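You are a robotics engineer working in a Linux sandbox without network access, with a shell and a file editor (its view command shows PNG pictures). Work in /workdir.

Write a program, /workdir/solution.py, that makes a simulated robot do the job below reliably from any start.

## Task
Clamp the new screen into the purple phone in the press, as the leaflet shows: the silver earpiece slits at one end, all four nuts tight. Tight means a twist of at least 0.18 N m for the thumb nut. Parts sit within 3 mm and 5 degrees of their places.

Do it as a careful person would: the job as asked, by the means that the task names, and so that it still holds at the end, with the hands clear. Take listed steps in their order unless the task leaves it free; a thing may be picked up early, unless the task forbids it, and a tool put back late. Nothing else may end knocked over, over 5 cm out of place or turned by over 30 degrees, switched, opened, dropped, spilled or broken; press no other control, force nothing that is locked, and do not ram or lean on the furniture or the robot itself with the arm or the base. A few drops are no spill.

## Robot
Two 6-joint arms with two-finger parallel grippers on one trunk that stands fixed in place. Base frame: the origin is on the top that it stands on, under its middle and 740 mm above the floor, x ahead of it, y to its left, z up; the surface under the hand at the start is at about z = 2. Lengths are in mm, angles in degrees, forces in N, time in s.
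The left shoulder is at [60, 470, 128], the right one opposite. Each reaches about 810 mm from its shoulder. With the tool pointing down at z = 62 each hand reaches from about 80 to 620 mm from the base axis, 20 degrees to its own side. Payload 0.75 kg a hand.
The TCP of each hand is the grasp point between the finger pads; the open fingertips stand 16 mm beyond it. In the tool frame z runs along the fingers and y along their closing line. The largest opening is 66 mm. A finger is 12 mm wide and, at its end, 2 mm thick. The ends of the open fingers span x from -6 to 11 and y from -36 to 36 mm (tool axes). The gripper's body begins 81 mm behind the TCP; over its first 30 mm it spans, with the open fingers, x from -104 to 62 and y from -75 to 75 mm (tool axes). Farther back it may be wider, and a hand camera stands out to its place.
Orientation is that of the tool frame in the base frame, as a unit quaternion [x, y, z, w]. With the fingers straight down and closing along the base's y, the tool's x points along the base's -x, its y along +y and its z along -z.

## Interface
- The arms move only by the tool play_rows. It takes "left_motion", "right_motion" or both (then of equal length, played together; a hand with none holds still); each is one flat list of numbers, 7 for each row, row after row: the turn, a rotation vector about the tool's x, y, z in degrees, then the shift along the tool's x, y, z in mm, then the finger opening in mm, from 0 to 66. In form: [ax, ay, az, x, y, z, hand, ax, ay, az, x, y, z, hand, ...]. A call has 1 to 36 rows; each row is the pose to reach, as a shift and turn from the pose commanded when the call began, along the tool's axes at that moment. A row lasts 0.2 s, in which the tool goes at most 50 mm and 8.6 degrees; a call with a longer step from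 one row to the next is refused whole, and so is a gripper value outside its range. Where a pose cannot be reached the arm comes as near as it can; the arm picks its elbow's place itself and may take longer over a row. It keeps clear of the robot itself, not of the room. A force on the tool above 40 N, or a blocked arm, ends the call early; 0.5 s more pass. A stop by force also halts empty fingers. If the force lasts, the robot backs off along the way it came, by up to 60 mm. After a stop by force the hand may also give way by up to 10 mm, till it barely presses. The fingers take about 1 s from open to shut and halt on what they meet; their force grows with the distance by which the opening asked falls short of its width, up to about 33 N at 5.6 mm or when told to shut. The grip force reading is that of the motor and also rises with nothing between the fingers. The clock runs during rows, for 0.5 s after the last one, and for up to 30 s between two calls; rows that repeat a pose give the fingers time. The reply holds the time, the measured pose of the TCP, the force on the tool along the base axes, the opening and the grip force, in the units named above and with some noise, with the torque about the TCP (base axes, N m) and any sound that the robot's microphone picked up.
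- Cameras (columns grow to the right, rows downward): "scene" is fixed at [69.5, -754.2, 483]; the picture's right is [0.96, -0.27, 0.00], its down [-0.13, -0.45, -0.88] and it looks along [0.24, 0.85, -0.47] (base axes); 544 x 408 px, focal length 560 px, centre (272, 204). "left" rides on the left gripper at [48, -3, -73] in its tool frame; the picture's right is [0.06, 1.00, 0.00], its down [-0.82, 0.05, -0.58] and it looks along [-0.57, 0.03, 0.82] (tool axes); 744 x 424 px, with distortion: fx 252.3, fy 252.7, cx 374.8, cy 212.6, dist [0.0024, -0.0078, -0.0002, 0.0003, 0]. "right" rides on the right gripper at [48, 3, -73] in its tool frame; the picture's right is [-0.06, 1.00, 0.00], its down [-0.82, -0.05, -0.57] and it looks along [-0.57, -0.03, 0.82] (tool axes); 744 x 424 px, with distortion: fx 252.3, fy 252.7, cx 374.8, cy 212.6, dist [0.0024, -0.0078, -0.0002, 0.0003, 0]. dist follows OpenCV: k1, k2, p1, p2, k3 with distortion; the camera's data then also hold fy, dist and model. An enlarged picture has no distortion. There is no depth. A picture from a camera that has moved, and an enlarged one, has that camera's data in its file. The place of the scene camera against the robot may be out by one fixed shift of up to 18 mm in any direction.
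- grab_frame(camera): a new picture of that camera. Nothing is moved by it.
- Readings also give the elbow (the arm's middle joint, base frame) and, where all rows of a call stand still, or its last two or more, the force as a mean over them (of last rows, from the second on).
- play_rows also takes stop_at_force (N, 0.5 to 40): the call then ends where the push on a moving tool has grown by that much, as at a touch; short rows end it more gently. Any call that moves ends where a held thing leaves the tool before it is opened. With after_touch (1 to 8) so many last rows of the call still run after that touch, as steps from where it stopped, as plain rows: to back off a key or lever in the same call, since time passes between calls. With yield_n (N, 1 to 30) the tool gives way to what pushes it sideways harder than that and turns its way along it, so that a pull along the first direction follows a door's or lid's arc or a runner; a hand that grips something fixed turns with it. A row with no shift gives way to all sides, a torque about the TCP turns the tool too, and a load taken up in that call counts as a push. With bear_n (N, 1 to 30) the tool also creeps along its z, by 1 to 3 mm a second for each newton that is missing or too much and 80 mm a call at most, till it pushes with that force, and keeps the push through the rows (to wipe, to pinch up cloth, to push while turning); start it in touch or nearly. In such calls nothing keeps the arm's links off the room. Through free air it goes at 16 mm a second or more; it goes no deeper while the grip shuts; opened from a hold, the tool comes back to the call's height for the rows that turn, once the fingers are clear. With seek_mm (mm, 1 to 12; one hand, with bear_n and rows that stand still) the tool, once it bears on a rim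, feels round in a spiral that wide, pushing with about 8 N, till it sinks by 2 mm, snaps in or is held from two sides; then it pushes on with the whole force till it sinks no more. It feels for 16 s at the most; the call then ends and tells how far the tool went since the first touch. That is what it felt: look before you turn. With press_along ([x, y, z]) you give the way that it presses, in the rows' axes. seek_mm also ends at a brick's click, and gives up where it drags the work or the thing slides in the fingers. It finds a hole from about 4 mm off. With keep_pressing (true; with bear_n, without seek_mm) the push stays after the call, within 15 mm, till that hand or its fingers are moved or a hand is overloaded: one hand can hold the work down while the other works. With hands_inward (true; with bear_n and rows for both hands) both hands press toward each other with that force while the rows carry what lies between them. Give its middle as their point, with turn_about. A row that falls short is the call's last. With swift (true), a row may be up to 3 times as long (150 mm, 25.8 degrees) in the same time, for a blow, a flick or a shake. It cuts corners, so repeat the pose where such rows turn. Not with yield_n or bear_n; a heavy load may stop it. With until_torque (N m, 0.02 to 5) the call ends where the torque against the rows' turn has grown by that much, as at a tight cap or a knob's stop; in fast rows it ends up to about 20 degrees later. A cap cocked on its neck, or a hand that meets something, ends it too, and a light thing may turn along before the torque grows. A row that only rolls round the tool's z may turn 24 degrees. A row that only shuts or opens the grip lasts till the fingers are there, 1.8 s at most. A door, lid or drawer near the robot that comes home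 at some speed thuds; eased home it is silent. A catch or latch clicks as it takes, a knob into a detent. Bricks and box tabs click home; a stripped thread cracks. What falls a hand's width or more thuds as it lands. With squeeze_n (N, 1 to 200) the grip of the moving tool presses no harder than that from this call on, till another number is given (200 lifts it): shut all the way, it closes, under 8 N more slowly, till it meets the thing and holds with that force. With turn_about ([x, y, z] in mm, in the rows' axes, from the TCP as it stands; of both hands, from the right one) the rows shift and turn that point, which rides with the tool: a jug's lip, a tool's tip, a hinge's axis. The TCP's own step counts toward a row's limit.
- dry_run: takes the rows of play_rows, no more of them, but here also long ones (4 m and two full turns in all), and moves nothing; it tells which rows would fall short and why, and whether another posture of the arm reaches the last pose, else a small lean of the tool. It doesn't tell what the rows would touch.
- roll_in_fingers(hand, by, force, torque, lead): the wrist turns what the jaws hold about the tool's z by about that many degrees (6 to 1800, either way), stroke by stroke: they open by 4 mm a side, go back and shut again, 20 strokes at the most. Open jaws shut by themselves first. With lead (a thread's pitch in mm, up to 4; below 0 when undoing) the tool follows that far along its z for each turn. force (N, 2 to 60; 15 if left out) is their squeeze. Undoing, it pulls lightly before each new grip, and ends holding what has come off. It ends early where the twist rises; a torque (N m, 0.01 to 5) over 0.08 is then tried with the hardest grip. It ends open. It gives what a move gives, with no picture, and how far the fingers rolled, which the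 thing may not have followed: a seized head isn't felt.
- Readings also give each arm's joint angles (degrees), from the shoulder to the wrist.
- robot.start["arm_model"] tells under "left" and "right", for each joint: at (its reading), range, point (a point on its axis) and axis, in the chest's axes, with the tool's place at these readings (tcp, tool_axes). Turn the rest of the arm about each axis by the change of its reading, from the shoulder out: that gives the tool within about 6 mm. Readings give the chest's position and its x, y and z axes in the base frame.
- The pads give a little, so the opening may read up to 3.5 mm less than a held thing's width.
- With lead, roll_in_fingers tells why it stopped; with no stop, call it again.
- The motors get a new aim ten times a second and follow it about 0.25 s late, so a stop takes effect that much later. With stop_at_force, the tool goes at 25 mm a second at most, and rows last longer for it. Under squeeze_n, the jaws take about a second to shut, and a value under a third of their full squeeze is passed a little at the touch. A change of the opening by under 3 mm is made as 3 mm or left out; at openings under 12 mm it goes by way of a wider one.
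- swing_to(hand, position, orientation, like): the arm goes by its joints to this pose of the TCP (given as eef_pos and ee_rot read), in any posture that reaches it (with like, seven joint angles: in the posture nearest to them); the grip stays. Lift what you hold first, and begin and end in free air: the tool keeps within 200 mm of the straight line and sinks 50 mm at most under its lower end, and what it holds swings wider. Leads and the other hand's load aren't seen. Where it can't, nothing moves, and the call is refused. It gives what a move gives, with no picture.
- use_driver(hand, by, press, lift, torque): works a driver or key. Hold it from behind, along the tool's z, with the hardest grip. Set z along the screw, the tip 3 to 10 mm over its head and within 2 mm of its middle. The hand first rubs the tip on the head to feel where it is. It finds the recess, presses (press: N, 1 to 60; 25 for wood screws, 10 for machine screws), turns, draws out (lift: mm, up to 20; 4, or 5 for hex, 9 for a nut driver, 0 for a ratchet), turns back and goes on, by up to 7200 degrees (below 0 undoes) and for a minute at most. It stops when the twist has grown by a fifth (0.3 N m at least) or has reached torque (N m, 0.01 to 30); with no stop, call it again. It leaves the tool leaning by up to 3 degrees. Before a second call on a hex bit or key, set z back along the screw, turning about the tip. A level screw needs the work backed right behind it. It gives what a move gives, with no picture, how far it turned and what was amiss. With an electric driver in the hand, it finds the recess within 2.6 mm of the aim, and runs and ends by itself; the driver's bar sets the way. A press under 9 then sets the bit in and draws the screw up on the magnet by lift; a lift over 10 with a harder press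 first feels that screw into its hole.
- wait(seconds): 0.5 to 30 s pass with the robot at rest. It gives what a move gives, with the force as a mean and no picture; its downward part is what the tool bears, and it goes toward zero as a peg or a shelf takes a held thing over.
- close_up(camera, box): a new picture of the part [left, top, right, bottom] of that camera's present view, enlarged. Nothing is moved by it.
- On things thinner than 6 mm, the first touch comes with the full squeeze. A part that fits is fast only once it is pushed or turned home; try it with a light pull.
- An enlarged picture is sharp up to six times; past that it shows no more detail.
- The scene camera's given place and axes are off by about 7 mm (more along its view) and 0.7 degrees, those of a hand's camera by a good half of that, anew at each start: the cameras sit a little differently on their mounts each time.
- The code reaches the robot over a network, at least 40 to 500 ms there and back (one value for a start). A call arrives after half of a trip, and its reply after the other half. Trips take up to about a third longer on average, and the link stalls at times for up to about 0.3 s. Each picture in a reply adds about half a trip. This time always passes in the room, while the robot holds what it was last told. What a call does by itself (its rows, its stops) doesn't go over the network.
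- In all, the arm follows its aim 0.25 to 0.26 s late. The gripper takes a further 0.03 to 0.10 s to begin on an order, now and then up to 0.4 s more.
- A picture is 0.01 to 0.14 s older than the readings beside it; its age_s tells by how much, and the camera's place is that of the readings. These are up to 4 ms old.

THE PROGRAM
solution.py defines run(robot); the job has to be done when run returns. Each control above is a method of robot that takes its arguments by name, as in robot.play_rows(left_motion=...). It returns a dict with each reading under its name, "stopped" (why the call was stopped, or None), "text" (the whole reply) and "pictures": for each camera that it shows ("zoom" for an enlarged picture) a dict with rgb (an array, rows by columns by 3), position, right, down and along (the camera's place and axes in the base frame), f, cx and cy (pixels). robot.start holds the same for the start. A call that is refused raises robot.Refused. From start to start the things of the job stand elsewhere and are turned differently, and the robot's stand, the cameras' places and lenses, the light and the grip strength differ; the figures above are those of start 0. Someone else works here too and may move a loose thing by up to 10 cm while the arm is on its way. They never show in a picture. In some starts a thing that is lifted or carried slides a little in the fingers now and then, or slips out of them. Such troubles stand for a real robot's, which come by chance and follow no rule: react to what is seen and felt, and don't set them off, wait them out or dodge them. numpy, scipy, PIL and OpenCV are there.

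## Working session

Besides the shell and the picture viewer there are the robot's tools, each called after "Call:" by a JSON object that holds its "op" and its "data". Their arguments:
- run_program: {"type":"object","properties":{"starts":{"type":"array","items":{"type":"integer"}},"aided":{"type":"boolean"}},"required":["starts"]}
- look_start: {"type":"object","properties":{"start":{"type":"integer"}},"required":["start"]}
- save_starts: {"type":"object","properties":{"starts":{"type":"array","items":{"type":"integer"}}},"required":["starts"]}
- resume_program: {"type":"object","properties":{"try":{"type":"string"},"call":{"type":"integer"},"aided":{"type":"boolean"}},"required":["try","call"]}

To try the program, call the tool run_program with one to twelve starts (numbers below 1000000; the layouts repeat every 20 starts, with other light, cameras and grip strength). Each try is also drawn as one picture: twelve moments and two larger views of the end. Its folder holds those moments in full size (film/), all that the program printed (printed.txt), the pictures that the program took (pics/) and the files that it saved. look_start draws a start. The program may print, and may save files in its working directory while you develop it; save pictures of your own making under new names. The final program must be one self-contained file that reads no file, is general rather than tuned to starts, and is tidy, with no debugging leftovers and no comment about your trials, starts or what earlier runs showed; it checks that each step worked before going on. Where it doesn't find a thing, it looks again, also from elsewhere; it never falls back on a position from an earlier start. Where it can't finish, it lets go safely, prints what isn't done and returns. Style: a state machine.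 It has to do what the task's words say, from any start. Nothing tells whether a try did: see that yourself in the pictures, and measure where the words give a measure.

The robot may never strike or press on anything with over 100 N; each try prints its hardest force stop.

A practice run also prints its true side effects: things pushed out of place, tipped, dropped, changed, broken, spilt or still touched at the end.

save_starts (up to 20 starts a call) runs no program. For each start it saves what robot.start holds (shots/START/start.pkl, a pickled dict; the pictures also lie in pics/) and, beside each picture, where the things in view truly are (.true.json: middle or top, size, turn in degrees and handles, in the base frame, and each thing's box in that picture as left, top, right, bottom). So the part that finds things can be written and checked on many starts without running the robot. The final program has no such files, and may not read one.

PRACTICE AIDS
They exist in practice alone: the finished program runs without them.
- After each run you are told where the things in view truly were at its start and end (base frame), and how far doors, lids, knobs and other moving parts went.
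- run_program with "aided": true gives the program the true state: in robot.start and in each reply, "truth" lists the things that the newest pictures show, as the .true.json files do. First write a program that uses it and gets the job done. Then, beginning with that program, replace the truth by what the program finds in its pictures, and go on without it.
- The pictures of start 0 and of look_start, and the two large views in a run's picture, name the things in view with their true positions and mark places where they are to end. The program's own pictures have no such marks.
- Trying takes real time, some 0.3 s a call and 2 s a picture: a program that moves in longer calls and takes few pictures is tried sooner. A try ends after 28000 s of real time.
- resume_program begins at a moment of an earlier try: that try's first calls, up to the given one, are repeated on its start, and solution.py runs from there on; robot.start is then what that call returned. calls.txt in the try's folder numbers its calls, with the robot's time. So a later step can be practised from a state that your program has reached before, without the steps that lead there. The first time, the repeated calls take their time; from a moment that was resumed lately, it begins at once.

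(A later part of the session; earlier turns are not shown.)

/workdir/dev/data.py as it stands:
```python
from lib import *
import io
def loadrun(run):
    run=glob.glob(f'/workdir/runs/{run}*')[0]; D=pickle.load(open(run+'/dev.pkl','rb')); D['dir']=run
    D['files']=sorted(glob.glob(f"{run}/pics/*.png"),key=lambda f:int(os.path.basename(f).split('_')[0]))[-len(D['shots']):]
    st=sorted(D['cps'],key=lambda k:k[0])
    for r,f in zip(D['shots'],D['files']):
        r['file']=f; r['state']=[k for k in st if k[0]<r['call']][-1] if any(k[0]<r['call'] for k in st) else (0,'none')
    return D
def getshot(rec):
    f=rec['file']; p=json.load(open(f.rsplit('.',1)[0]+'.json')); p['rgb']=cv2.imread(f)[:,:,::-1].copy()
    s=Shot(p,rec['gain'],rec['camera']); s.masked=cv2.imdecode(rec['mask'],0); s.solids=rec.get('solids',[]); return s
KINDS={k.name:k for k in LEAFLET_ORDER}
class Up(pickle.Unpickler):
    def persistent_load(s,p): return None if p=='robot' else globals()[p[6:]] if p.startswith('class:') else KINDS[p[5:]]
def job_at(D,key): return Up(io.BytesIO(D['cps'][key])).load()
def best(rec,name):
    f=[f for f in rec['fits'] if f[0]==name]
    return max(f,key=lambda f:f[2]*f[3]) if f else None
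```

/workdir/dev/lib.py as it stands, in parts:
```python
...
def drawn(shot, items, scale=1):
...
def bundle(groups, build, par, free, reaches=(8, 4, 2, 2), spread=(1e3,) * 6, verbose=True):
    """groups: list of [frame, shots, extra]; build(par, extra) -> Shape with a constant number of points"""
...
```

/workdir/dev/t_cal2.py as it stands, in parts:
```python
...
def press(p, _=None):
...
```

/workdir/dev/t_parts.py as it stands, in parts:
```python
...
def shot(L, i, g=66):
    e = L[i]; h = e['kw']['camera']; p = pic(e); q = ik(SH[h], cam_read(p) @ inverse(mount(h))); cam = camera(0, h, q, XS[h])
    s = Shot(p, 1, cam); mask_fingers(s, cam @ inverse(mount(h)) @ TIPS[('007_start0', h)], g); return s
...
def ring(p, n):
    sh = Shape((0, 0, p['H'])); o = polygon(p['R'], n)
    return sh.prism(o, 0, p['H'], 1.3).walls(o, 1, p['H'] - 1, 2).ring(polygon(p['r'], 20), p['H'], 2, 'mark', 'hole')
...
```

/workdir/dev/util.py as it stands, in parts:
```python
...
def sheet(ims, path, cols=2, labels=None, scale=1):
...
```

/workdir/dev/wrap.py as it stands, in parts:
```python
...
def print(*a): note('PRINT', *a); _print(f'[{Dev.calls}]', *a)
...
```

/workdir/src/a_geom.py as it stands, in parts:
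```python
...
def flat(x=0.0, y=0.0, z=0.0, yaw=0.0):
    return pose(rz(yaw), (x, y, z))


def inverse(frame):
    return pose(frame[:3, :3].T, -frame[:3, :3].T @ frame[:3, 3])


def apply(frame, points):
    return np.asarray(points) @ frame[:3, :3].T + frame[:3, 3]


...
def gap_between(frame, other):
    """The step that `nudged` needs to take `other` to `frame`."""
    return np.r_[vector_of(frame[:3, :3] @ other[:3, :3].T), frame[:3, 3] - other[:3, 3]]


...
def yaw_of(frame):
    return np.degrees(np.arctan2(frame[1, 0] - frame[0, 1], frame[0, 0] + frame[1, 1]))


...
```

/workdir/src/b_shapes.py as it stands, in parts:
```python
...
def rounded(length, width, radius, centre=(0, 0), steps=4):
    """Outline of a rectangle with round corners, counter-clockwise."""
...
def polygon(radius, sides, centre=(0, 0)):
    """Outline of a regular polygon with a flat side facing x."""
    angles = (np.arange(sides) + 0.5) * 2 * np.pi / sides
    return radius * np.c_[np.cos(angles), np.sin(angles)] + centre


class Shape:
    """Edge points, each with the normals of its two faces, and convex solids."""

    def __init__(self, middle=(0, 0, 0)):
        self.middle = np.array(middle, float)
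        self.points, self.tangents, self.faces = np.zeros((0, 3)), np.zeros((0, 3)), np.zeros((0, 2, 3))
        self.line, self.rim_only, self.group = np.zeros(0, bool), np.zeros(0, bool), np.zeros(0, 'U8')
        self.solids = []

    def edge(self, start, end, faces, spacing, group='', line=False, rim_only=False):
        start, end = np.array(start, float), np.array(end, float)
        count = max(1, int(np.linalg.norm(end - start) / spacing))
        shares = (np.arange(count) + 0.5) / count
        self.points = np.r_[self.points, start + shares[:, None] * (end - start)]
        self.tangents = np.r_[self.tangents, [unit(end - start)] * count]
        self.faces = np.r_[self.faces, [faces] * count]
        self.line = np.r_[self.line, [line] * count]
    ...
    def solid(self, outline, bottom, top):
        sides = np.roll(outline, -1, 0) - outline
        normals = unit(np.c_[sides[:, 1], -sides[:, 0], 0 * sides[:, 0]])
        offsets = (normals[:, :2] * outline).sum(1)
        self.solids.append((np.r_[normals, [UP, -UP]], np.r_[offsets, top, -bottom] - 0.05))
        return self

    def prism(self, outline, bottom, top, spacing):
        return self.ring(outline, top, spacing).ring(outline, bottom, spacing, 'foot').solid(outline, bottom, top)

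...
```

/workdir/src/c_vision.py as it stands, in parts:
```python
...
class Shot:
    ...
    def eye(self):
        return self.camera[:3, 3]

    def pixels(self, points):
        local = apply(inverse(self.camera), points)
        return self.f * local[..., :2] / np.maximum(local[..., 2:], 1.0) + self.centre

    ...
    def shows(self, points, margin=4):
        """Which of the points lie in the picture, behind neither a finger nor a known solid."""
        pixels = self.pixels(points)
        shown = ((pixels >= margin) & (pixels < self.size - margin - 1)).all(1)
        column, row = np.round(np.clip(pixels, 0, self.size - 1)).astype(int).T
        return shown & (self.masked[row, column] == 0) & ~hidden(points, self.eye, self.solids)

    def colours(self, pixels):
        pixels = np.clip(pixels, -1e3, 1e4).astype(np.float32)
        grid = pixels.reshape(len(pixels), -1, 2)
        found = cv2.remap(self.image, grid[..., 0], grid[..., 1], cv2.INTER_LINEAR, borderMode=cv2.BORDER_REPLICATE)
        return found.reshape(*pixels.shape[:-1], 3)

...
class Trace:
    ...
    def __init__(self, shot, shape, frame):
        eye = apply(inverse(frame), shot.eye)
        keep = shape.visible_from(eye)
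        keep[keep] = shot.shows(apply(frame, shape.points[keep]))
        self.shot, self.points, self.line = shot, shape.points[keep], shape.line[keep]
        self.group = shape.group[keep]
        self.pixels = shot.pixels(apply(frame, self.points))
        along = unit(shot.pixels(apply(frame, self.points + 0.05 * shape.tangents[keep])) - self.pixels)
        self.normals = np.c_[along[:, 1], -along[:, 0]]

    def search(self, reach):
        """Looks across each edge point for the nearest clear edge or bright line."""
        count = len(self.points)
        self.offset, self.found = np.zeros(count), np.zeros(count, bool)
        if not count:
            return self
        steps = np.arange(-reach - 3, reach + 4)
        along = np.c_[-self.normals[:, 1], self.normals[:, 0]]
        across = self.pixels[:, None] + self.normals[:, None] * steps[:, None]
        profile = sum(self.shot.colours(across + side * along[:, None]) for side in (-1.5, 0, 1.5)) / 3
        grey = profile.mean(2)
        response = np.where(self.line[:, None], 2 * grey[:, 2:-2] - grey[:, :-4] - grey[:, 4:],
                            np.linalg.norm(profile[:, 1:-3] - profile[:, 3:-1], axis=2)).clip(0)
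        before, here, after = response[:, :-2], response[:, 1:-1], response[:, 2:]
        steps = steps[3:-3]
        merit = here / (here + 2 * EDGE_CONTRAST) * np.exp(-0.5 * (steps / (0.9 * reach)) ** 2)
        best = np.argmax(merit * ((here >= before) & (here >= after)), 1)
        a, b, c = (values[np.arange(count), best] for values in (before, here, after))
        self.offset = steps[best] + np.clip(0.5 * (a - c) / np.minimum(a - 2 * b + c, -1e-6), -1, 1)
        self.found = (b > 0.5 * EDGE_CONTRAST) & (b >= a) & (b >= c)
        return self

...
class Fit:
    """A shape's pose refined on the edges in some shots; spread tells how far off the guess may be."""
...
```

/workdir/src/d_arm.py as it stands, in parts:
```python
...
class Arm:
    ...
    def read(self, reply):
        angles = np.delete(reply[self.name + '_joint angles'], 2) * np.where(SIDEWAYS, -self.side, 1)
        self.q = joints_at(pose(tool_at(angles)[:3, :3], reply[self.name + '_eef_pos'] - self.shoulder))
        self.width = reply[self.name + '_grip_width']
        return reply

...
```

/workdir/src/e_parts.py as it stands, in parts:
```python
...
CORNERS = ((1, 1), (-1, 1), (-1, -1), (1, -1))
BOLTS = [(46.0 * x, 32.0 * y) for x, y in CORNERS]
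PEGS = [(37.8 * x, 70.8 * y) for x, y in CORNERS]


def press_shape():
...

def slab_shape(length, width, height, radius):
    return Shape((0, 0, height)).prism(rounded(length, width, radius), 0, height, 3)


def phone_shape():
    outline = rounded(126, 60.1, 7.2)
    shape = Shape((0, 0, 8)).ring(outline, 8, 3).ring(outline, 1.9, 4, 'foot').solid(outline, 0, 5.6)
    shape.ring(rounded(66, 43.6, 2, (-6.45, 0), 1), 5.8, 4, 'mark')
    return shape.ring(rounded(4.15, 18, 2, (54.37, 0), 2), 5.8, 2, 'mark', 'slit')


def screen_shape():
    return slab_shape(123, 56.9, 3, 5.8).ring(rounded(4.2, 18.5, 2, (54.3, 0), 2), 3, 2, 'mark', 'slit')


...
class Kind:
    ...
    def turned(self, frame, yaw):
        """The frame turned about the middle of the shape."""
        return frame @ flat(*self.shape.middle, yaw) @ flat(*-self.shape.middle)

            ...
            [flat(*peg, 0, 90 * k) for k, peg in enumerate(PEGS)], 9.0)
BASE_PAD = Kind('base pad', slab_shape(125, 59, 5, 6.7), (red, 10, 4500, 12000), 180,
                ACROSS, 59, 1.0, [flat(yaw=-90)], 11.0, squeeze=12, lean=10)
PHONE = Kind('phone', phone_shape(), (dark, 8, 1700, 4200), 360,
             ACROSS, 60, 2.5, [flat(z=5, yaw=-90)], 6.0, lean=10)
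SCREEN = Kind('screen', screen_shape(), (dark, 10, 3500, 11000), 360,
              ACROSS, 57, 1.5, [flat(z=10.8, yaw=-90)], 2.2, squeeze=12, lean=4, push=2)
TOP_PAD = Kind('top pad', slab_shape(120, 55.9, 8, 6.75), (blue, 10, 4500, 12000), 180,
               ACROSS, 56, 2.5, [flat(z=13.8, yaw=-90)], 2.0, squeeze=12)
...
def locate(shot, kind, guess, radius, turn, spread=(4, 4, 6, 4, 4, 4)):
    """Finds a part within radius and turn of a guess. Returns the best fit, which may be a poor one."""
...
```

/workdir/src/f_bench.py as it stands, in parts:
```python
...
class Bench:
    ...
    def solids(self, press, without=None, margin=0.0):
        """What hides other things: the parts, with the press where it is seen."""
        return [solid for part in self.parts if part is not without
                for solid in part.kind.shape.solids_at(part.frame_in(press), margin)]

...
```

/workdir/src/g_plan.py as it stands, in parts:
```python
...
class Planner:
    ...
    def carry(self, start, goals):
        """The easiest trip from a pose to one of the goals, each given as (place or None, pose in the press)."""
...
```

```bash
cd /workdir/dev && cat > t_size2.py <<'EOF'
from data import *
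runs=[os.path.basename(r) for r in sorted(glob.glob('/workdir/runs/018_*'))]+['017_start13','016_start0']
Ds=[loadrun(r) for r in runs]
def slab(p,e):
    o=rounded(p['L'],p['W'],p['r']); f=rounded(p['L']+p['df'],p['W']+p['df'],p['r'])
    return Shape((0,0,p['h'])).ring(o,p['h'],3).ring(f,p['f'],3,'foot').solid(rounded(p['L']-1,p['W']-1,p['r']),0,p['h']-0.5)
def phone(p,e):
    s=slab(p,e); s.solids=[]; s.solid(rounded(p['L']-1,p['W']-1,p['r']),0,5)
    s.ring(rounded(p['bl'],p['bw'],2,(p['bx'],0),1),p['bz'],4,'mark'); return s.ring(rounded(4.15,18,2,(p['sx'],0),2),p['bz'],2,'mark','slit')
def screen(p,e): return slab(p,e).ring(rounded(4.2,18.5,2,(p['sx'],0),2),p['h'],2,'mark','slit')
def plate(p,e):
    outline, knob = rounded(p['L'], p['W'], 0), polygon(p['kr'], 24)
    shape = Shape((0, 0, 10)).ring(outline, p['h'], 5).ring(outline, p['f'], 5, 'foot')
    for x, y in BOLTS: shape.ring(polygon(p['hr'], 12, (y, x)), p['h'], 3, 'mark')
    return shape.ring(knob, p['kt'], 4).ring(knob, p['kb'], 4, 'foot').solid(knob, p['kb'], p['kt'])
J={'base pad':(9,slab,dict(L=125,W=59,r=6.7,h=5,f=0,df=0),'L W r h f'),
'top pad':(2,slab,dict(L=120,W=55.9,r=6.75,h=8,f=0,df=0),'L W r h f'),
'screen':(9,screen,dict(L=123,W=56.9,r=5.8,h=3,f=0,df=0,sx=54.3),'L W r h f sx'),
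'phone':(2,phone,dict(L=126,W=60.1,r=7.2,h=8,f=1.9,df=0,bl=66,bw=43.6,bx=-6.45,bz=5.8,sx=54.37),'L W r h f bl bw bx bz sx'),
'pressure plate':(2,plate,dict(L=120,W=116,h=10,f=0,kr=16,hr=4.2,kt=33.5,kb=19),'L W h f kr hr kt kb')}
for name,(z,build,par,free) in J.items():
    groups=[]
    for D in Ds:
        for rec in D['shots']:
            b=best(rec,name)
            if b and rec['state'][1] in('approach','survey') and b[2]>0.7 and abs(b[1][2,3]-z)<4:
                s=getshot(rec); fr=b[1]; e=s.eye; c=fr[:3,3]; c2=e+(c-e)*(e[2]-z)/(e[2]-c[2])
                groups.append([flat(*c2,yaw_of(fr)),[s],0])
    print(name,len(groups)); bundle(groups,build,par,free.split(),spread=(0.3,0.3,50,50,50,0.1))
EOF
time python3 t_size2.py
```

```text
base pad 19
2083 med 0.079 inl 1.0 L=124.726(0.05) W=58.852(0.03) r=6.847(0.05) h=4.266(0.06) f=4.278(0.08)
top pad 14
1572 med 0.119 inl 0.97 L=120.298(0.06) W=56.013(0.03) r=6.831(0.04) h=6.874(0.06) f=6.325(0.28)
screen 19
2425 med 0.111 inl 0.96 L=121.977(0.07) W=56.258(0.03) r=5.825(0.04) h=2.936(0.06) f=2.856(0.10) sx=53.917(0.03)
phone 18
2313 med 0.154 inl 0.94 L=126.201(0.05) W=59.562(0.03) r=7.164(0.06) h=6.610(0.06) f=6.647(0.10) bl=65.771(0.07) bw=43.301(0.06) bx=-6.692(0.05) bz=4.057(0.20) sx=53.785(12.65)
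pressure plate 14
2204 med 0.156 inl 0.92 L=120.049(0.03) W=116.077(0.03) h=8.945(0.04) f=-0.590(0.06) kr=16.083(0.01) hr=4.131(0.01) kt=32.237(0.05) kb=17.484(0.07)
real	0m4.414s
user	0m4.206s
sys	0m0.173s
```

```bash
cd /workdir && python3 - <<'EOF'
import re
def sub(path, old, new):
    s=open(path).read(); assert s.count(old)==1,(path,old,s.count(old)); open(path,'w').write(s.replace(old,new))
sub('src/b_shapes.py','''    """Edge points, each with the normals of its two faces, and convex solids."""

    def __init__(self, middle=(0, 0, 0)):
        self.middle = np.array(middle, float)
''','''    """Edge points, each with the normals of its two faces, and convex solids.

    tint, if given, tests the colour that has to lie just inside the edges of the top face.
    """

    def __init__(self, middle=(0, 0, 0), tint=None):
        self.middle, self.tint = np.array(middle, float), tint
''')
sub('src/c_vision.py','''        self.group = shape.group[keep]
''','''        self.group, self.tint = shape.group[keep], shape.tint
''')
sub('src/c_vision.py','''                            np.linalg.norm(profile[:, 1:-3] - profile[:, 3:-1], axis=2)).clip(0)
''','''                            np.linalg.norm(profile[:, 1:-3] - profile[:, 3:-1], axis=2)).clip(0)
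        if self.tint:
            response *= self.tint(profile[:, 4:]) | (self.group != 'top')[:, None]
''')
sub('src/e_parts.py','''def slab_shape(length, width, height, radius):
    return Shape((0, 0, height)).prism(rounded(length, width, radius), 0, height, 3)


def phone_shape():
    outline = rounded(126, 60.1, 7.2)
    shape = Shape((0, 0, 8)).ring(outline, 8, 3).ring(outline, 1.9, 4, 'foot').solid(outline, 0, 5.6)
    shape.ring(rounded(66, 43.6, 2, (-6.45, 0), 1), 5.8, 4, 'mark')
    return shape.ring(rounded(4.15, 18, 2, (54.37, 0), 2), 5.8, 2, 'mark', 'slit')


def screen_shape():
    return slab_shape(123, 56.9, 3, 5.8).ring(rounded(4.2, 18.5, 2, (54.3, 0), 2), 3, 2, 'mark', 'slit')
''','''def slab_shape(length, width, height, radius, tint=None):
    outline = rounded(length, width, radius)
    return Shape((0, 0, height), tint).ring(outline, height, 3).solid(outline, 0, height - 0.1)


def phone_shape():
    outline = rounded(126.2, 59.6, 7.2)
    shape = Shape((0, 0, 6.6)).ring(outline, 6.6, 3).solid(outline, 0, 4)
    shape.ring(rounded(65.8, 43.3, 2, (-6.7, 0), 1), 4.1, 4, 'mark')
    return shape.ring(rounded(4.15, 18, 2, (SLIT_AT, 0), 2), 4.1, 2, 'mark', 'slit')


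def screen_shape():
    return slab_shape(122, 56.26, 2.95, 5.8, dark).ring(rounded(4.2, 18.4, 2, (SLIT_AT, 0), 2), 2.95, 2, 'mark', 'slit')
''')
sub('src/e_parts.py','''PEGS = [(37.8 * x, 70.8 * y) for x, y in CORNERS]
''','''PEGS = [(37.8 * x, 70.8 * y) for x, y in CORNERS]
SLIT_AT = 53.9
''')
sub('src/e_parts.py','slab_shape(125, 59, 5, 6.7)','slab_shape(124.7, 58.85, 4.3, 6.8, red)')
sub('src/e_parts.py','slab_shape(120, 55.9, 8, 6.75)','slab_shape(120.3, 56, 6.9, 6.8, blue)')
EOF
cd dev && cat > t_refit.py <<'EOF'
from data import *
names=sys.argv[2].split(',')
for run in sys.argv[1].split(','):
  for r in sorted(glob.glob(f'/workdir/runs/{run}*')):
    D=loadrun(os.path.basename(r)); print(r[-11:])
    for rec in D['shots']:
        for name in names:
            b=best(rec,name)
            if b and rec['state'][1] not in ('survey',):
                k=KINDS[name]; s=getshot(rec); job=job_at(D,rec['state'])
                if job.carry is None or job.carry.part.kind is not k: continue
                if rec['state'][1]=='align': g=rec['hand']@inverse(job.carry.grip); f=locate(s,k,g,5,0,(2,2,2,2,2,2))
                else: g=b[1]; f=locate(s,k,g,6,6)
                ref=job.bench.press@job.carry.goal if rec['state'][1]=='inspect' else g
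                loc=lambda fr:gap_between(inverse(ref)@fr,np.eye(4))
                print(' ',rec['call'],rec['state'][1][:5],name,f'q {b[2]:.2f}->{f.quality:.2f}','z %.1f'%f.frame[2,3],loc(b[1]).round(1) if rec['state'][1]!='approach' else '','->',loc(f.frame).round(1))
EOF
python3 t_refit.py 018 "top pad,screen" | cut -c1-150
```

```text
/018_start0
  267 appro screen q 0.90->0.85 z 8.9  -> [ 0.  -0.3 -0.   0.4 -0.   1.4]
  269 appro screen q 0.90->0.84 z 9.0  -> [ 0.  -0.2 -0.   0.3 -0.   1.1]
  278 align screen q 0.82->0.82 z 48.4 [-0.3  0.1  0.1  0.6  0.2 -0. ] -> [-0.3 -0.   0.1  0.9  0.2  0.9]
  283 align screen q 0.76->0.73 z 35.8 [-0.4  0.1  0.1  0.6  0.3 -0.1] -> [-0.4 -0.1  0.1  0.9  0.2  0.9]
  291 inspe screen q 0.68->0.68 z 31.0 [-0.8 -1.2 -0.3  1.3  0.2  1.4] -> [-0.9  0.1 -0.   3.1  0.3  2.2]
  294 appro top pad q 1.00->1.00 z 2.3  -> [-0.   0.1 -0.   0.1 -0.   0.9]
  296 appro top pad q 1.00->1.00 z 2.2  -> [-0.   0.  -0.   0.1 -0.   0.9]
  302 align top pad q 0.83->0.85 z 49.8 [-0.  -1.3  0.1  0.7 -0.1 -0.5] -> [-0.  -1.3  0.1  0.8 -0.1  0.5]
  306 align top pad q 0.71->0.81 z 37.1 [ 1.6 -1.6 -0.3  0.7 -0.4 -0.2] -> [ 1.  -0.6 -0.   0.8 -0.2  0. ]
  317 inspe top pad q 0.94->0.93 z 32.5 [-0.3  0.8  0.1 -0.9  0.5  0.2] -> [-0.4  1.2  0.1  0.1  0.5  0.7]
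018_start13
  208 appro screen q 0.92->0.85 z 9.3  -> [ 0.  -0.  -0.  -0.7  0.   1.4]
  210 appro screen q 0.91->0.85 z 9.3  -> [ 0.1  0.   0.  -0.6  0.   1. ]
  216 align screen q 0.79->0.69 z 49.2 [ 0.  -0.3  0.1  1.7  0.1  1.7] -> [ 0.1 -0.1  0.1  1.3  0.1  2.5]
  219 align screen q 0.77->0.74 z 35.6 [-0.  -0.1 -0.   1.6  0.1  1.9] -> [ 0.  -0.1  0.   1.3  0.1  2.6]
  225 align screen q 0.79->0.69 z 46.5 [ 0.1 -0.2  0.1 -0.1 -0.1 -0.2] -> [ 0.1 -0.2  0.1 -0.7 -0.1  0.8]
  228 align screen q 0.79->0.74 z 34.7 [ 0.1 -0.3  0.1  0.  -0.1 -0.3] -> [ 0.1 -0.2  0.1 -0.4 -0.1  0.6]
  235 align screen q 0.78->0.71 z 46.9 [-0.   0.1 -0.  -0.1  0.   0.1] -> [ 0.   0.2 -0.  -0.6  0.1  1. ]
  242 appro screen q 0.38->0.32 z 10.1  -> [ 1.5 -0.2  0.1  0.4  1.9  0.4]
018_start16
  270 appro screen q 1.00->1.00 z 9.3  -> [ 0.  -0.2 -0.   0.3 -0.   1.3]
  272 appro screen q 1.00->1.00 z 9.1  -> [ 0.  -0.2 -0.   0.3 -0.   1. ]
  279 align screen q 0.94->0.94 z 47.2 [ 0.4  0.2 -0.1 -1.8  0.2  0.9] -> [ 0.4  0.  -0.1 -1.5  0.2  1.8]
  284 align screen q 0.91->0.89 z 35.7 [ 0.5  0.1 -0.1 -1.8  0.2  1. ] -> [ 0.5  0.  -0.1 -1.5  0.1  1.8]
  293 inspe screen q 0.88->0.84 z 31.7 [-1.1  0.4 -0.1  4.   0.3  2.6] -> [-0.4  1.1 -0.3  4.5 -0.   2.9]
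  296 appro top pad q 1.00->1.00 z 2.1  -> [ 0.   0.1  0.   0.1 -0.   0.9]
  298 appro top pad q 1.00->1.00 z 2.2  -> [-0.   0.  -0.   0.  -0.   0.9]
  304 align top pad q 0.98->0.98 z 42.8 [-0.2 -0.3  0.2 -0.1 -0.1 -1.4] -> [-0.2 -0.3  0.2 -0.  -0.1 -0.5]
  310 align top pad q 0.96->0.96 z 40.0 [-0.5 -0.1  0.2  1.2 -0.1 -1.5] -> [-0.6 -0.1  0.1  1.3 -0.1 -0.6]
  320 inspe top pad q 0.99->1.00 z 32.3 [-0.1 -0.3 -0.  -3.8  0.3 -0.4] -> [-0.2 -0.2 -0.  -3.7  0.3  0.5]
/018_start3
  216 appro screen q 0.99->0.94 z 8.8  -> [-0.  -0.   0.  -0.8 -0.   1.5]
  218 appro screen q 0.98->0.98 z 8.9  -> [-0.  -0.1 -0.  -0.9 -0.   1.2]
  227 appro screen q 0.45->0.93 z 7.9  -> [-7.1 -1.4 -7.3  0.7  5.9 -1.5]
  230 appro screen q 0.73->0.92 z 9.4  -> [-0.1  0.4  0.2 -0.8 -1.5  3.3]
/018_start4
  236 appro screen q 1.00->1.00 z 8.5  -> [ 0.  -0.3  0.   0.4  0.   1.4]
  238 appro screen q 1.00->1.00 z 8.4  -> [ 0.  -0.2 -0.   0.4  0.   1.2]
  247 appro screen q 1.00->1.00 z 8.7  -> [ 0.1 -0.3 -0.   0.4 -0.1  1.5]
  249 appro screen q 1.00->0.99 z 8.5  -> [ 0.  -0.2  0.   0.4  0.   1.2]
  255 align screen q 0.86->0.86 z 39.7 [ 0.3  0.6 -0.3 -0.8  0.2 -0. ] -> [ 0.4  0.4 -0.3 -0.4  0.2  1. ]
  259 align screen q 0.84->0.86 z 30.4 [-0.   0.4 -0.3 -0.8  0.1  0.5] -> [-0.3  0.3 -0.3 -0.4  0.1  1.5]
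  267 inspe screen q 0.74->0.86 z 30.8 [-0.1 -1.2  0.4  0.5 -1.6  1.6] -> [-0.7 -0.6  0.   0.9 -1.7  2. ]
  270 appro top pad q 0.99->0.99 z 1.7  -> [-0.   0.  -0.   0.2  0.   0.9]
  272 appro top pad q 0.98->0.99 z 1.6  -> [0.  0.  0.  0.1 0.  0.9]
  279 align top pad q 0.77->0.77 z 48.9 [ 0.  -0.2 -0.2  1.3 -0.2 -3.5] -> [ 0.  -1.  -0.2 -0.5 -0.1 -2.1]
  284 align top pad q 0.78->0.77 z 35.7 [-0.1 -0.9 -0.3  0.1 -0.2 -3. ] -> [-0.3 -0.9 -0.3  0.3 -0.2 -2.1]
  290 inspe top pad q 0.99->0.99 z 31.2 [-0.  -0.1 -0.  -1.1  1.3 -1.5] -> [-0.  -0.  -0.  -1.   1.3 -0.6]
/018_start9
  277 appro screen q 1.00->1.00 z 8.8  -> [ 0.1 -0.2  0.   0.3 -0.   1.3]
  279 appro screen q 1.00->1.00 z 9.2  -> [ 0.1 -0.2 -0.   0.3 -0.   1.1]
  285 align screen q 0.97->0.98 z 48.3 [-0.2  0.4 -0.3 -0.4  0.2  0.8] -> [-0.1  0.2 -0.4 -0.   0.1  1.7]
  288 align screen q 0.90->0.87 z 34.3 [-0.1  0.4 -0.3 -0.4  0.2  0.8] -> [-0.   0.2 -0.3 -0.   0.1  1.7]
  296 inspe screen q 0.80->0.85 z 30.7 [ 1.2 -1.1 -0.4 -0.9 -0.   1.7] -> [ 1.7 -0.5  0.1 -0.5  0.1  1.9]
  299 appro top pad q 1.00->1.00 z 1.7  -> [ 0.   0.1 -0.   0.1 -0.   0.8]
  301 appro top pad q 1.00->1.00 z 1.8  -> [-0.   0.  -0.   0.1 -0.   0.9]
  307 align top pad q 0.93->0.93 z 50.5 [-0.  -0.2 -0.2  1.4 -0.2 -0.9] -> [-0.  -0.2 -0.2  1.6 -0.2  0. ]
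  310 align top pad q 0.73->0.93 z 38.4 [-0.2 -0.4 -0.2  4.1 -0.2 -0.8] -> [ 0.  -0.3 -0.2  1.6 -0.2  0.1]
  316 inspe top pad q 0.82->0.83 z 31.8 [-0.   0.2  0.3 -5.2  0.6 -0.8] -> [-0.1  0.2  0.3 -5.   0.6  0. ]
```

```bash
cd /workdir/dev && cat > t_see.py <<'EOF'
from data import *
ims=[];lab=[]
for run,call in (('018_start0',291),('018_start16',293),('018_start4',267),('018_start9',296)):
    D=loadrun(run); rec=next(r for r in D['shots'] if r['call']==call); s=getshot(rec); job=job_at(D,rec['state'])
    g=job.bench.press@job.carry.goal; g[2,3]=28.5
    f=locate(s,SCREEN,g,3,3,(1,1,2,2,2,1)); print(run,f.quality,gap_between(inverse(g)@f.frame,np.eye(4)))
    ims.append(drawn(s,[(SCREEN.shape,f.frame)])); lab.append(run)
    for x in (-20,30):
        for side in (1,-1):
            pts=apply(f.frame,[(x,side*y,3) for y in np.arange(27,32,0.5)])
            if s.shows(pts).all(): print('  ',' '.join('%d,%d,%d'%tuple(c) for c in s.colours(s.pixels(pts))))
sheet(ims,'/workdir/tmp/a.png',2,lab)
EOF
python3 t_see.py
```

```text
018_start0 0.6785714285714286 [ 0.26 -0.61  0.09  0.98  0.12  1.95]
   50,49,53 45,42,53 33,25,50 50,38,77 69,56,97 44,36,60 30,27,35 29,29,31 29,30,31 28,29,31
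   52,52,55 44,41,51 39,31,58 75,62,106 64,54,90 38,35,50 36,37,40 37,38,40 38,39,42 39,40,44
   15,12,20 28,21,46 44,29,76 90,70,133 66,53,95 41,40,51 39,41,44 40,41,44 43,43,47 44,45,49
   14,14,17 32,28,42 45,32,75 98,78,148 76,65,111 53,52,65 52,54,58 51,53,56 50,52,56 51,53,57
018_start16 0.8666666666666667 [ 0.41 -0.51  0.02  0.42 -0.27  2.07]
   47,45,50 36,30,45 31,21,49 61,47,87 65,53,88 37,31,46 30,29,31 31,31,30 30,30,30 30,29,30
   49,47,48 47,43,49 38,30,51 69,56,100 67,56,95 37,32,49 33,32,37 33,33,35 32,33,34 33,33,35
   21,17,28 36,26,54 43,30,72 77,63,111 53,46,67 43,43,47 42,42,44 40,41,43 41,42,45 41,42,45
   8,7,7 30,26,36 40,28,66 91,72,137 64,55,90 46,46,53 46,48,50 46,48,50 46,48,51 45,48,50
018_start4 0.8428571428571429 [-0.16 -0.55  0.17  0.89 -1.81  2.2 ]
   51,51,52 49,46,53 39,31,50 57,44,82 64,51,92 37,29,51 29,25,32 29,29,29 29,29,29 30,30,30
   55,53,59 36,30,47 39,26,62 70,55,107 63,52,94 44,41,59 42,42,47 40,41,43 41,42,44 43,44,46
   18,17,20 32,28,47 45,33,76 79,62,120 63,50,90 42,40,51 40,41,45 41,42,47 42,42,45 44,44,48
   22,20,24 28,22,40 51,36,84 117,92,173 93,76,131 63,62,74 60,63,67 59,63,67 61,64,68 60,61,66
018_start9 0.8174603174603174 [ 0.33 -0.98  0.35 -0.46 -0.07  1.71]
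   49,48,48 50,48,52 39,35,47 27,18,43 49,36,75 67,54,95 42,34,58 29,27,35 28,28,30 28,28,29
   53,51,53 48,44,54 49,39,70 81,67,114 63,54,87 39,35,48 37,37,41 37,39,41 38,39,41 39,39,42
   15,14,20 29,23,44 34,21,60 78,59,117 65,51,94 43,41,53 42,43,45 42,43,45 42,43,46 43,44,48
   11,11,13 26,21,35 50,35,80 97,76,143 68,58,96 56,56,66 56,58,62 57,58,62 57,57,62 56,58,62
```

View /workdir/tmp/a.png

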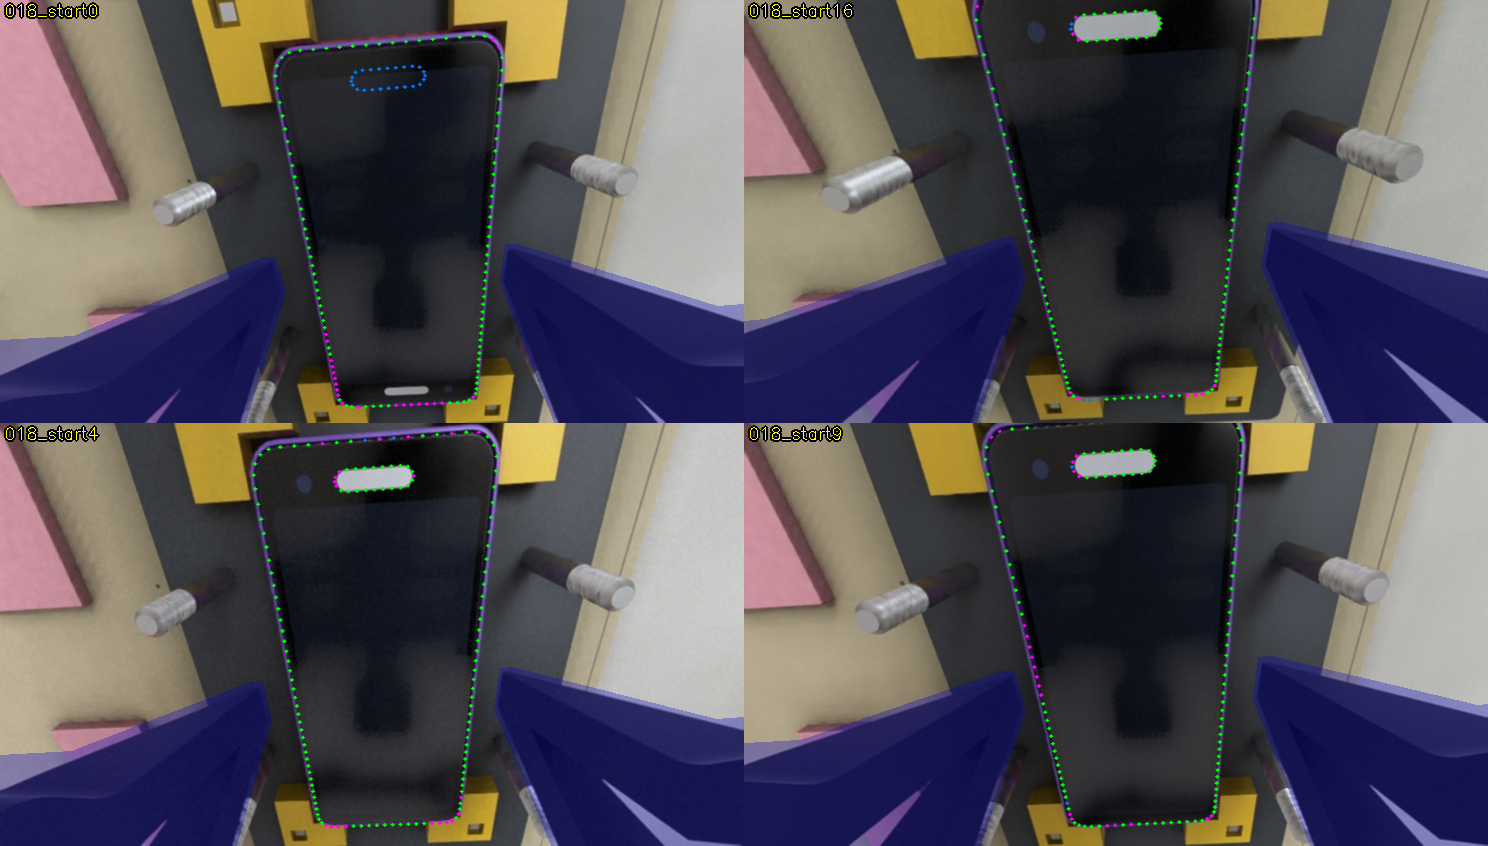

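```bash
cd /workdir/dev && cat > t_rim2.py <<'EOF'
from data import *
def rim(p,e): return Shape((0,0,8)).ring(rounded(p['L'],p['W'],p['r']),8,3,'line')
groups=[];info=[]
for run,call in (('018_start0',291),('018_start16',293),('018_start4',267),('018_start9',296)):
    D=loadrun(run); rec=next(r for r in D['shots'] if r['call']==call); s=getshot(rec); job=job_at(D,rec['state'])
    ph=next(p for p in job.bench.parts if p.kind is PHONE); g=job.bench.press@ph.frame; s.solids=[]
    f=Fit([s],rim(dict(L=124.6,W=58,r=6.5),0),g,(0.3,0.3,1,2,2,0.3),reaches=(10,6,4,2)); print(run,round(f.quality,2),f.count,gap_between(inverse(g)@f.frame,np.eye(4)))
    groups.append([f.frame,[s],0])
p=bundle(groups,rim,dict(L=124.6,W=58,r=6.5),['L','W','r'],spread=(0.2,0.2,5,5,5,0.1),reaches=(4,2,2))
SL=Shape((53.9,0,8.45)).ring(rounded(4.2,18.4,2,(53.9,0),2),8.45,1.5,'mark')
ims=[]
for (fr,(s,),_),flip in zip(groups,(180,0,0,0)):
    f=Fit([s],rim(p,0),fr,(0.3,0.3,1,2,2,0.3)); g=f.frame@flat(yaw=flip)
    sl=Fit([s],SL,g,(0.01,0.01,0.01,3,3,0.01)); print(round(f.quality,2),round(sl.quality,2),gap_between(inverse(g)@sl.frame,np.eye(4)))
    ims.append(drawn(s,[(rim(p,0),f.frame),(SL,sl.frame)]))
sheet(ims,'/workdir/tmp/a.png',2)
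EOF
python3 t_rim2.py; python3 v.py 018_start13 235 236 242 243 raw 2>&1 | tail -1; grep -n "screen" ../runs/018_start13/notes.txt | tail -12 | cut -c1-160
```

```text
018_start0 0.82 98 [ 0.01 -0.26  0.05  0.24  0.22  0.58]
018_start16 0.93 91 [ 0.1  -0.03  0.02  1.9  -0.15  1.06]
018_start4 0.72 87 [-0.01 -0.3  -0.12  0.53 -1.57  0.53]
018_start9 0.8 81 [ 0.09 -0.12  0.09 -0.07  0.27  0.88]
423 med 0.181 inl 0.93 L=123.835(0.07) W=58.362(0.02) r=6.817(0.07)
0.98 1.0 [ 0.    0.    0.   -0.52  0.08  0.  ]
0.94 1.0 [-0.    0.    0.   -1.17 -0.29 -0.  ]
0.98 1.0 [ 0.    0.   -0.   -0.06 -0.1  -0.  ]
0.95 1.0 [-0.    0.    0.   -0.26 -0.31 -0.  ]
StopIteration
255:[208 348]   locate screen q0.92 n110 [312.64 -39.44   7.83] gap [ 0.23 -0.02 -0.11 -2.39  2.12  1.73] tilt 0.1
257:[210 350]   locate screen q0.91 n109 [312.73 -39.49   8.29] gap [-0.01  0.19  0.11  0.1  -0.05  0.46] tilt 0.1
266:[217 361]   locate screen q0.79 n87 [191.85  31.59  48.3 ] gap [-0.26 -0.04  0.05  0.07 -1.67  1.66] tilt 0.3
269:[220 363]   locate screen q0.77 n85 [192.29  32.9   34.84] gap [ 0.16  0.07 -0.08  0.08  0.08  0.23] tilt 0.3
275:[223 368] PRINT Setback in insert: the screen does not go in
279:[226 369]   locate screen q0.79 n86 [192.07  31.68  45.56] gap [-0.18 -0.06  0.07 -0.06  0.07 -0.17] tilt 0.5
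282:[229 372]   locate screen q0.79 n87 [191.99  32.77  33.77] gap [-0.11 -0.02  0.03 -0.05 -0.07 -0.11] tilt 0.3
288:[233 378] PRINT Setback in insert: the screen does not go in
292:[236 380]   locate screen q0.78 n85 [192.78  32.43  45.93] gap [ 0.06  0.01 -0.03  0.03  0.08  0.06] tilt 0.4
300:[240 386] STATE approach screen left place 0 cost 2.3 lean 0 hand yaw -89
302:[242 390]   locate screen q0.38 n43 [302.65 -28.53   9.87] gap [  2.17   2.68   0.29 -10.09  10.97   1.58] tilt 3.5
373:[342 650] PRINT Not done: no screen was found.
```

```bash
cd /workdir/dev && cat > t_slit.py <<'EOF'
from data import *
def slit_contrast(shot, shape, frame):
    level = shape.points[shape.group == 'slit'][0, 2]
    spots = apply(frame, [(SLIT_AT + x, y, level) for x in (0, -4.5, 4.5) for y in (-5, 0, 5)])
    grey = shot.colours(shot.pixels(spots)).reshape(3, 9).mean(1)
    return (grey.round().astype(int).tolist() if shot.shows(spots).all() else None)
ims=[]
for r in sorted(glob.glob('/workdir/runs/018_*')):
    D=loadrun(os.path.basename(r))
    for name in ('phone','screen'):
      k=KINDS[name]; n=0
      for rec in D['shots']:
        b=best(rec,name)
        if b and b[2]>0.6 and rec['state'][1] in('survey','approach') and n<2:
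            n+=1; s=getshot(rec); f=locate(s,k,b[1],4,4)
            print(r[-7:],name,rec['state'][1],f'{f.quality:.2f} z{f.frame[2,3]:.1f}',slit_contrast(s,k.shape,f.frame),slit_contrast(s,k.shape,k.turned(f.frame,180)))
            if name=='phone' and len(ims)<4: ims.append(drawn(s,[(k.shape,f.frame)]))
sheet(ims,'/workdir/tmp/a.png',2)
EOF
python3 t_slit.py; grep -h -A1 -E "fingers \(0," ../runs/018_start{0,16}/notes.txt | grep fingers | cut -c1-90 | awk '{print $7,$8,$9,$10,$11}' | tr '\n' ';'
```

```text
_start0 phone survey 0.94 z2.2 [224, 48, 76] [144, 143, 150]
_start0 phone approach 0.67 z-1.8 [222, 73, 73] [127, 128, 127]
_start0 screen survey 0.71 z8.3 [13, 31, 44] None
_start0 screen survey 0.77 z11.2 [34, 40, 28] None
start13 phone survey 0.99 z3.3 [223, 56, 97] [155, 153, 168]
start13 phone approach 0.87 z2.1 [190, 40, 64] None
start13 screen survey 0.98 z9.0 [229, 75, 75] [73, 73, 67]
start13 screen approach 0.85 z9.3 [199, 28, 10] None
start16 phone survey 0.99 z1.9 [207, 46, 84] [149, 146, 161]
start16 phone approach 0.89 z2.0 [179, 41, 57] [149, 146, 154]
start16 screen survey 0.76 z10.8 [38, 42, 37] None
start16 screen survey 1.00 z9.3 [197, 29, 19] [52, 51, 46]
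_start3 phone survey 0.66 z-3.4 [189, 41, 50] [135, 134, 136]
_start3 phone approach 0.76 z-0.8 [145, 36, 39] [137, 135, 138]
_start3 screen survey 0.99 z6.6 [190, 22, 13] [50, 49, 45]
_start3 screen approach 0.94 z8.8 [177, 31, 29] None
_start4 phone survey 1.00 z4.9 None [139, 137, 151]
_start4 phone survey 0.77 z0.6 [201, 50, 75] [134, 134, 140]
_start4 screen survey 0.88 z11.9 None [37, 37, 41]
_start4 screen survey 1.00 z8.3 [178, 24, 12] [45, 47, 38]
_start9 phone survey 0.99 z1.4 None [155, 152, 171]
_start9 phone survey 0.82 z-1.1 [194, 41, 73] [137, 136, 137]
_start9 screen survey 0.86 z6.1 None [40, 38, 37]
_start9 screen survey 1.00 z8.7 [211, 19, 9] [52, 50, 44]
w 26.1 grip 18.8 ;w 26.1 grip 18.7 ;w 26.4 grip 12.9 ;w 26.4 grip 18.4 ;w 26.1 grip 18.9 ;w 58.5 grip 8.6 ;w 59.7 grip 19.3 ;w 56.1 grip 9.7 ;w 54.6 grip 9.4 ;w 31.2 grip 32.8 ;w 16.2 grip 19.0 ;w 17.1 grip 19.0 ;w 15.9 grip 19.4 ;w 16.5 grip 14.6 ;w 25.2 grip 17.2 ;w 26.5 grip 16.3 ;w 26.2 grip 15.5 ;w 26.0 grip 17.6 ;w 26.5 grip 16.9 ;w 58.5 grip 11.3 ;w 59.8 grip 18.3 ;w 56.0 grip 11.3 ;w 54.5 grip 10.3 ;w 31.0 grip 31.1 ;w 16.0 grip 18.1 ;w 16.0 grip 18.3 ;w 16.0 grip 18.6 ;w 17.0 grip 16.0 ;w 25.0 grip 18.5 ;
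```

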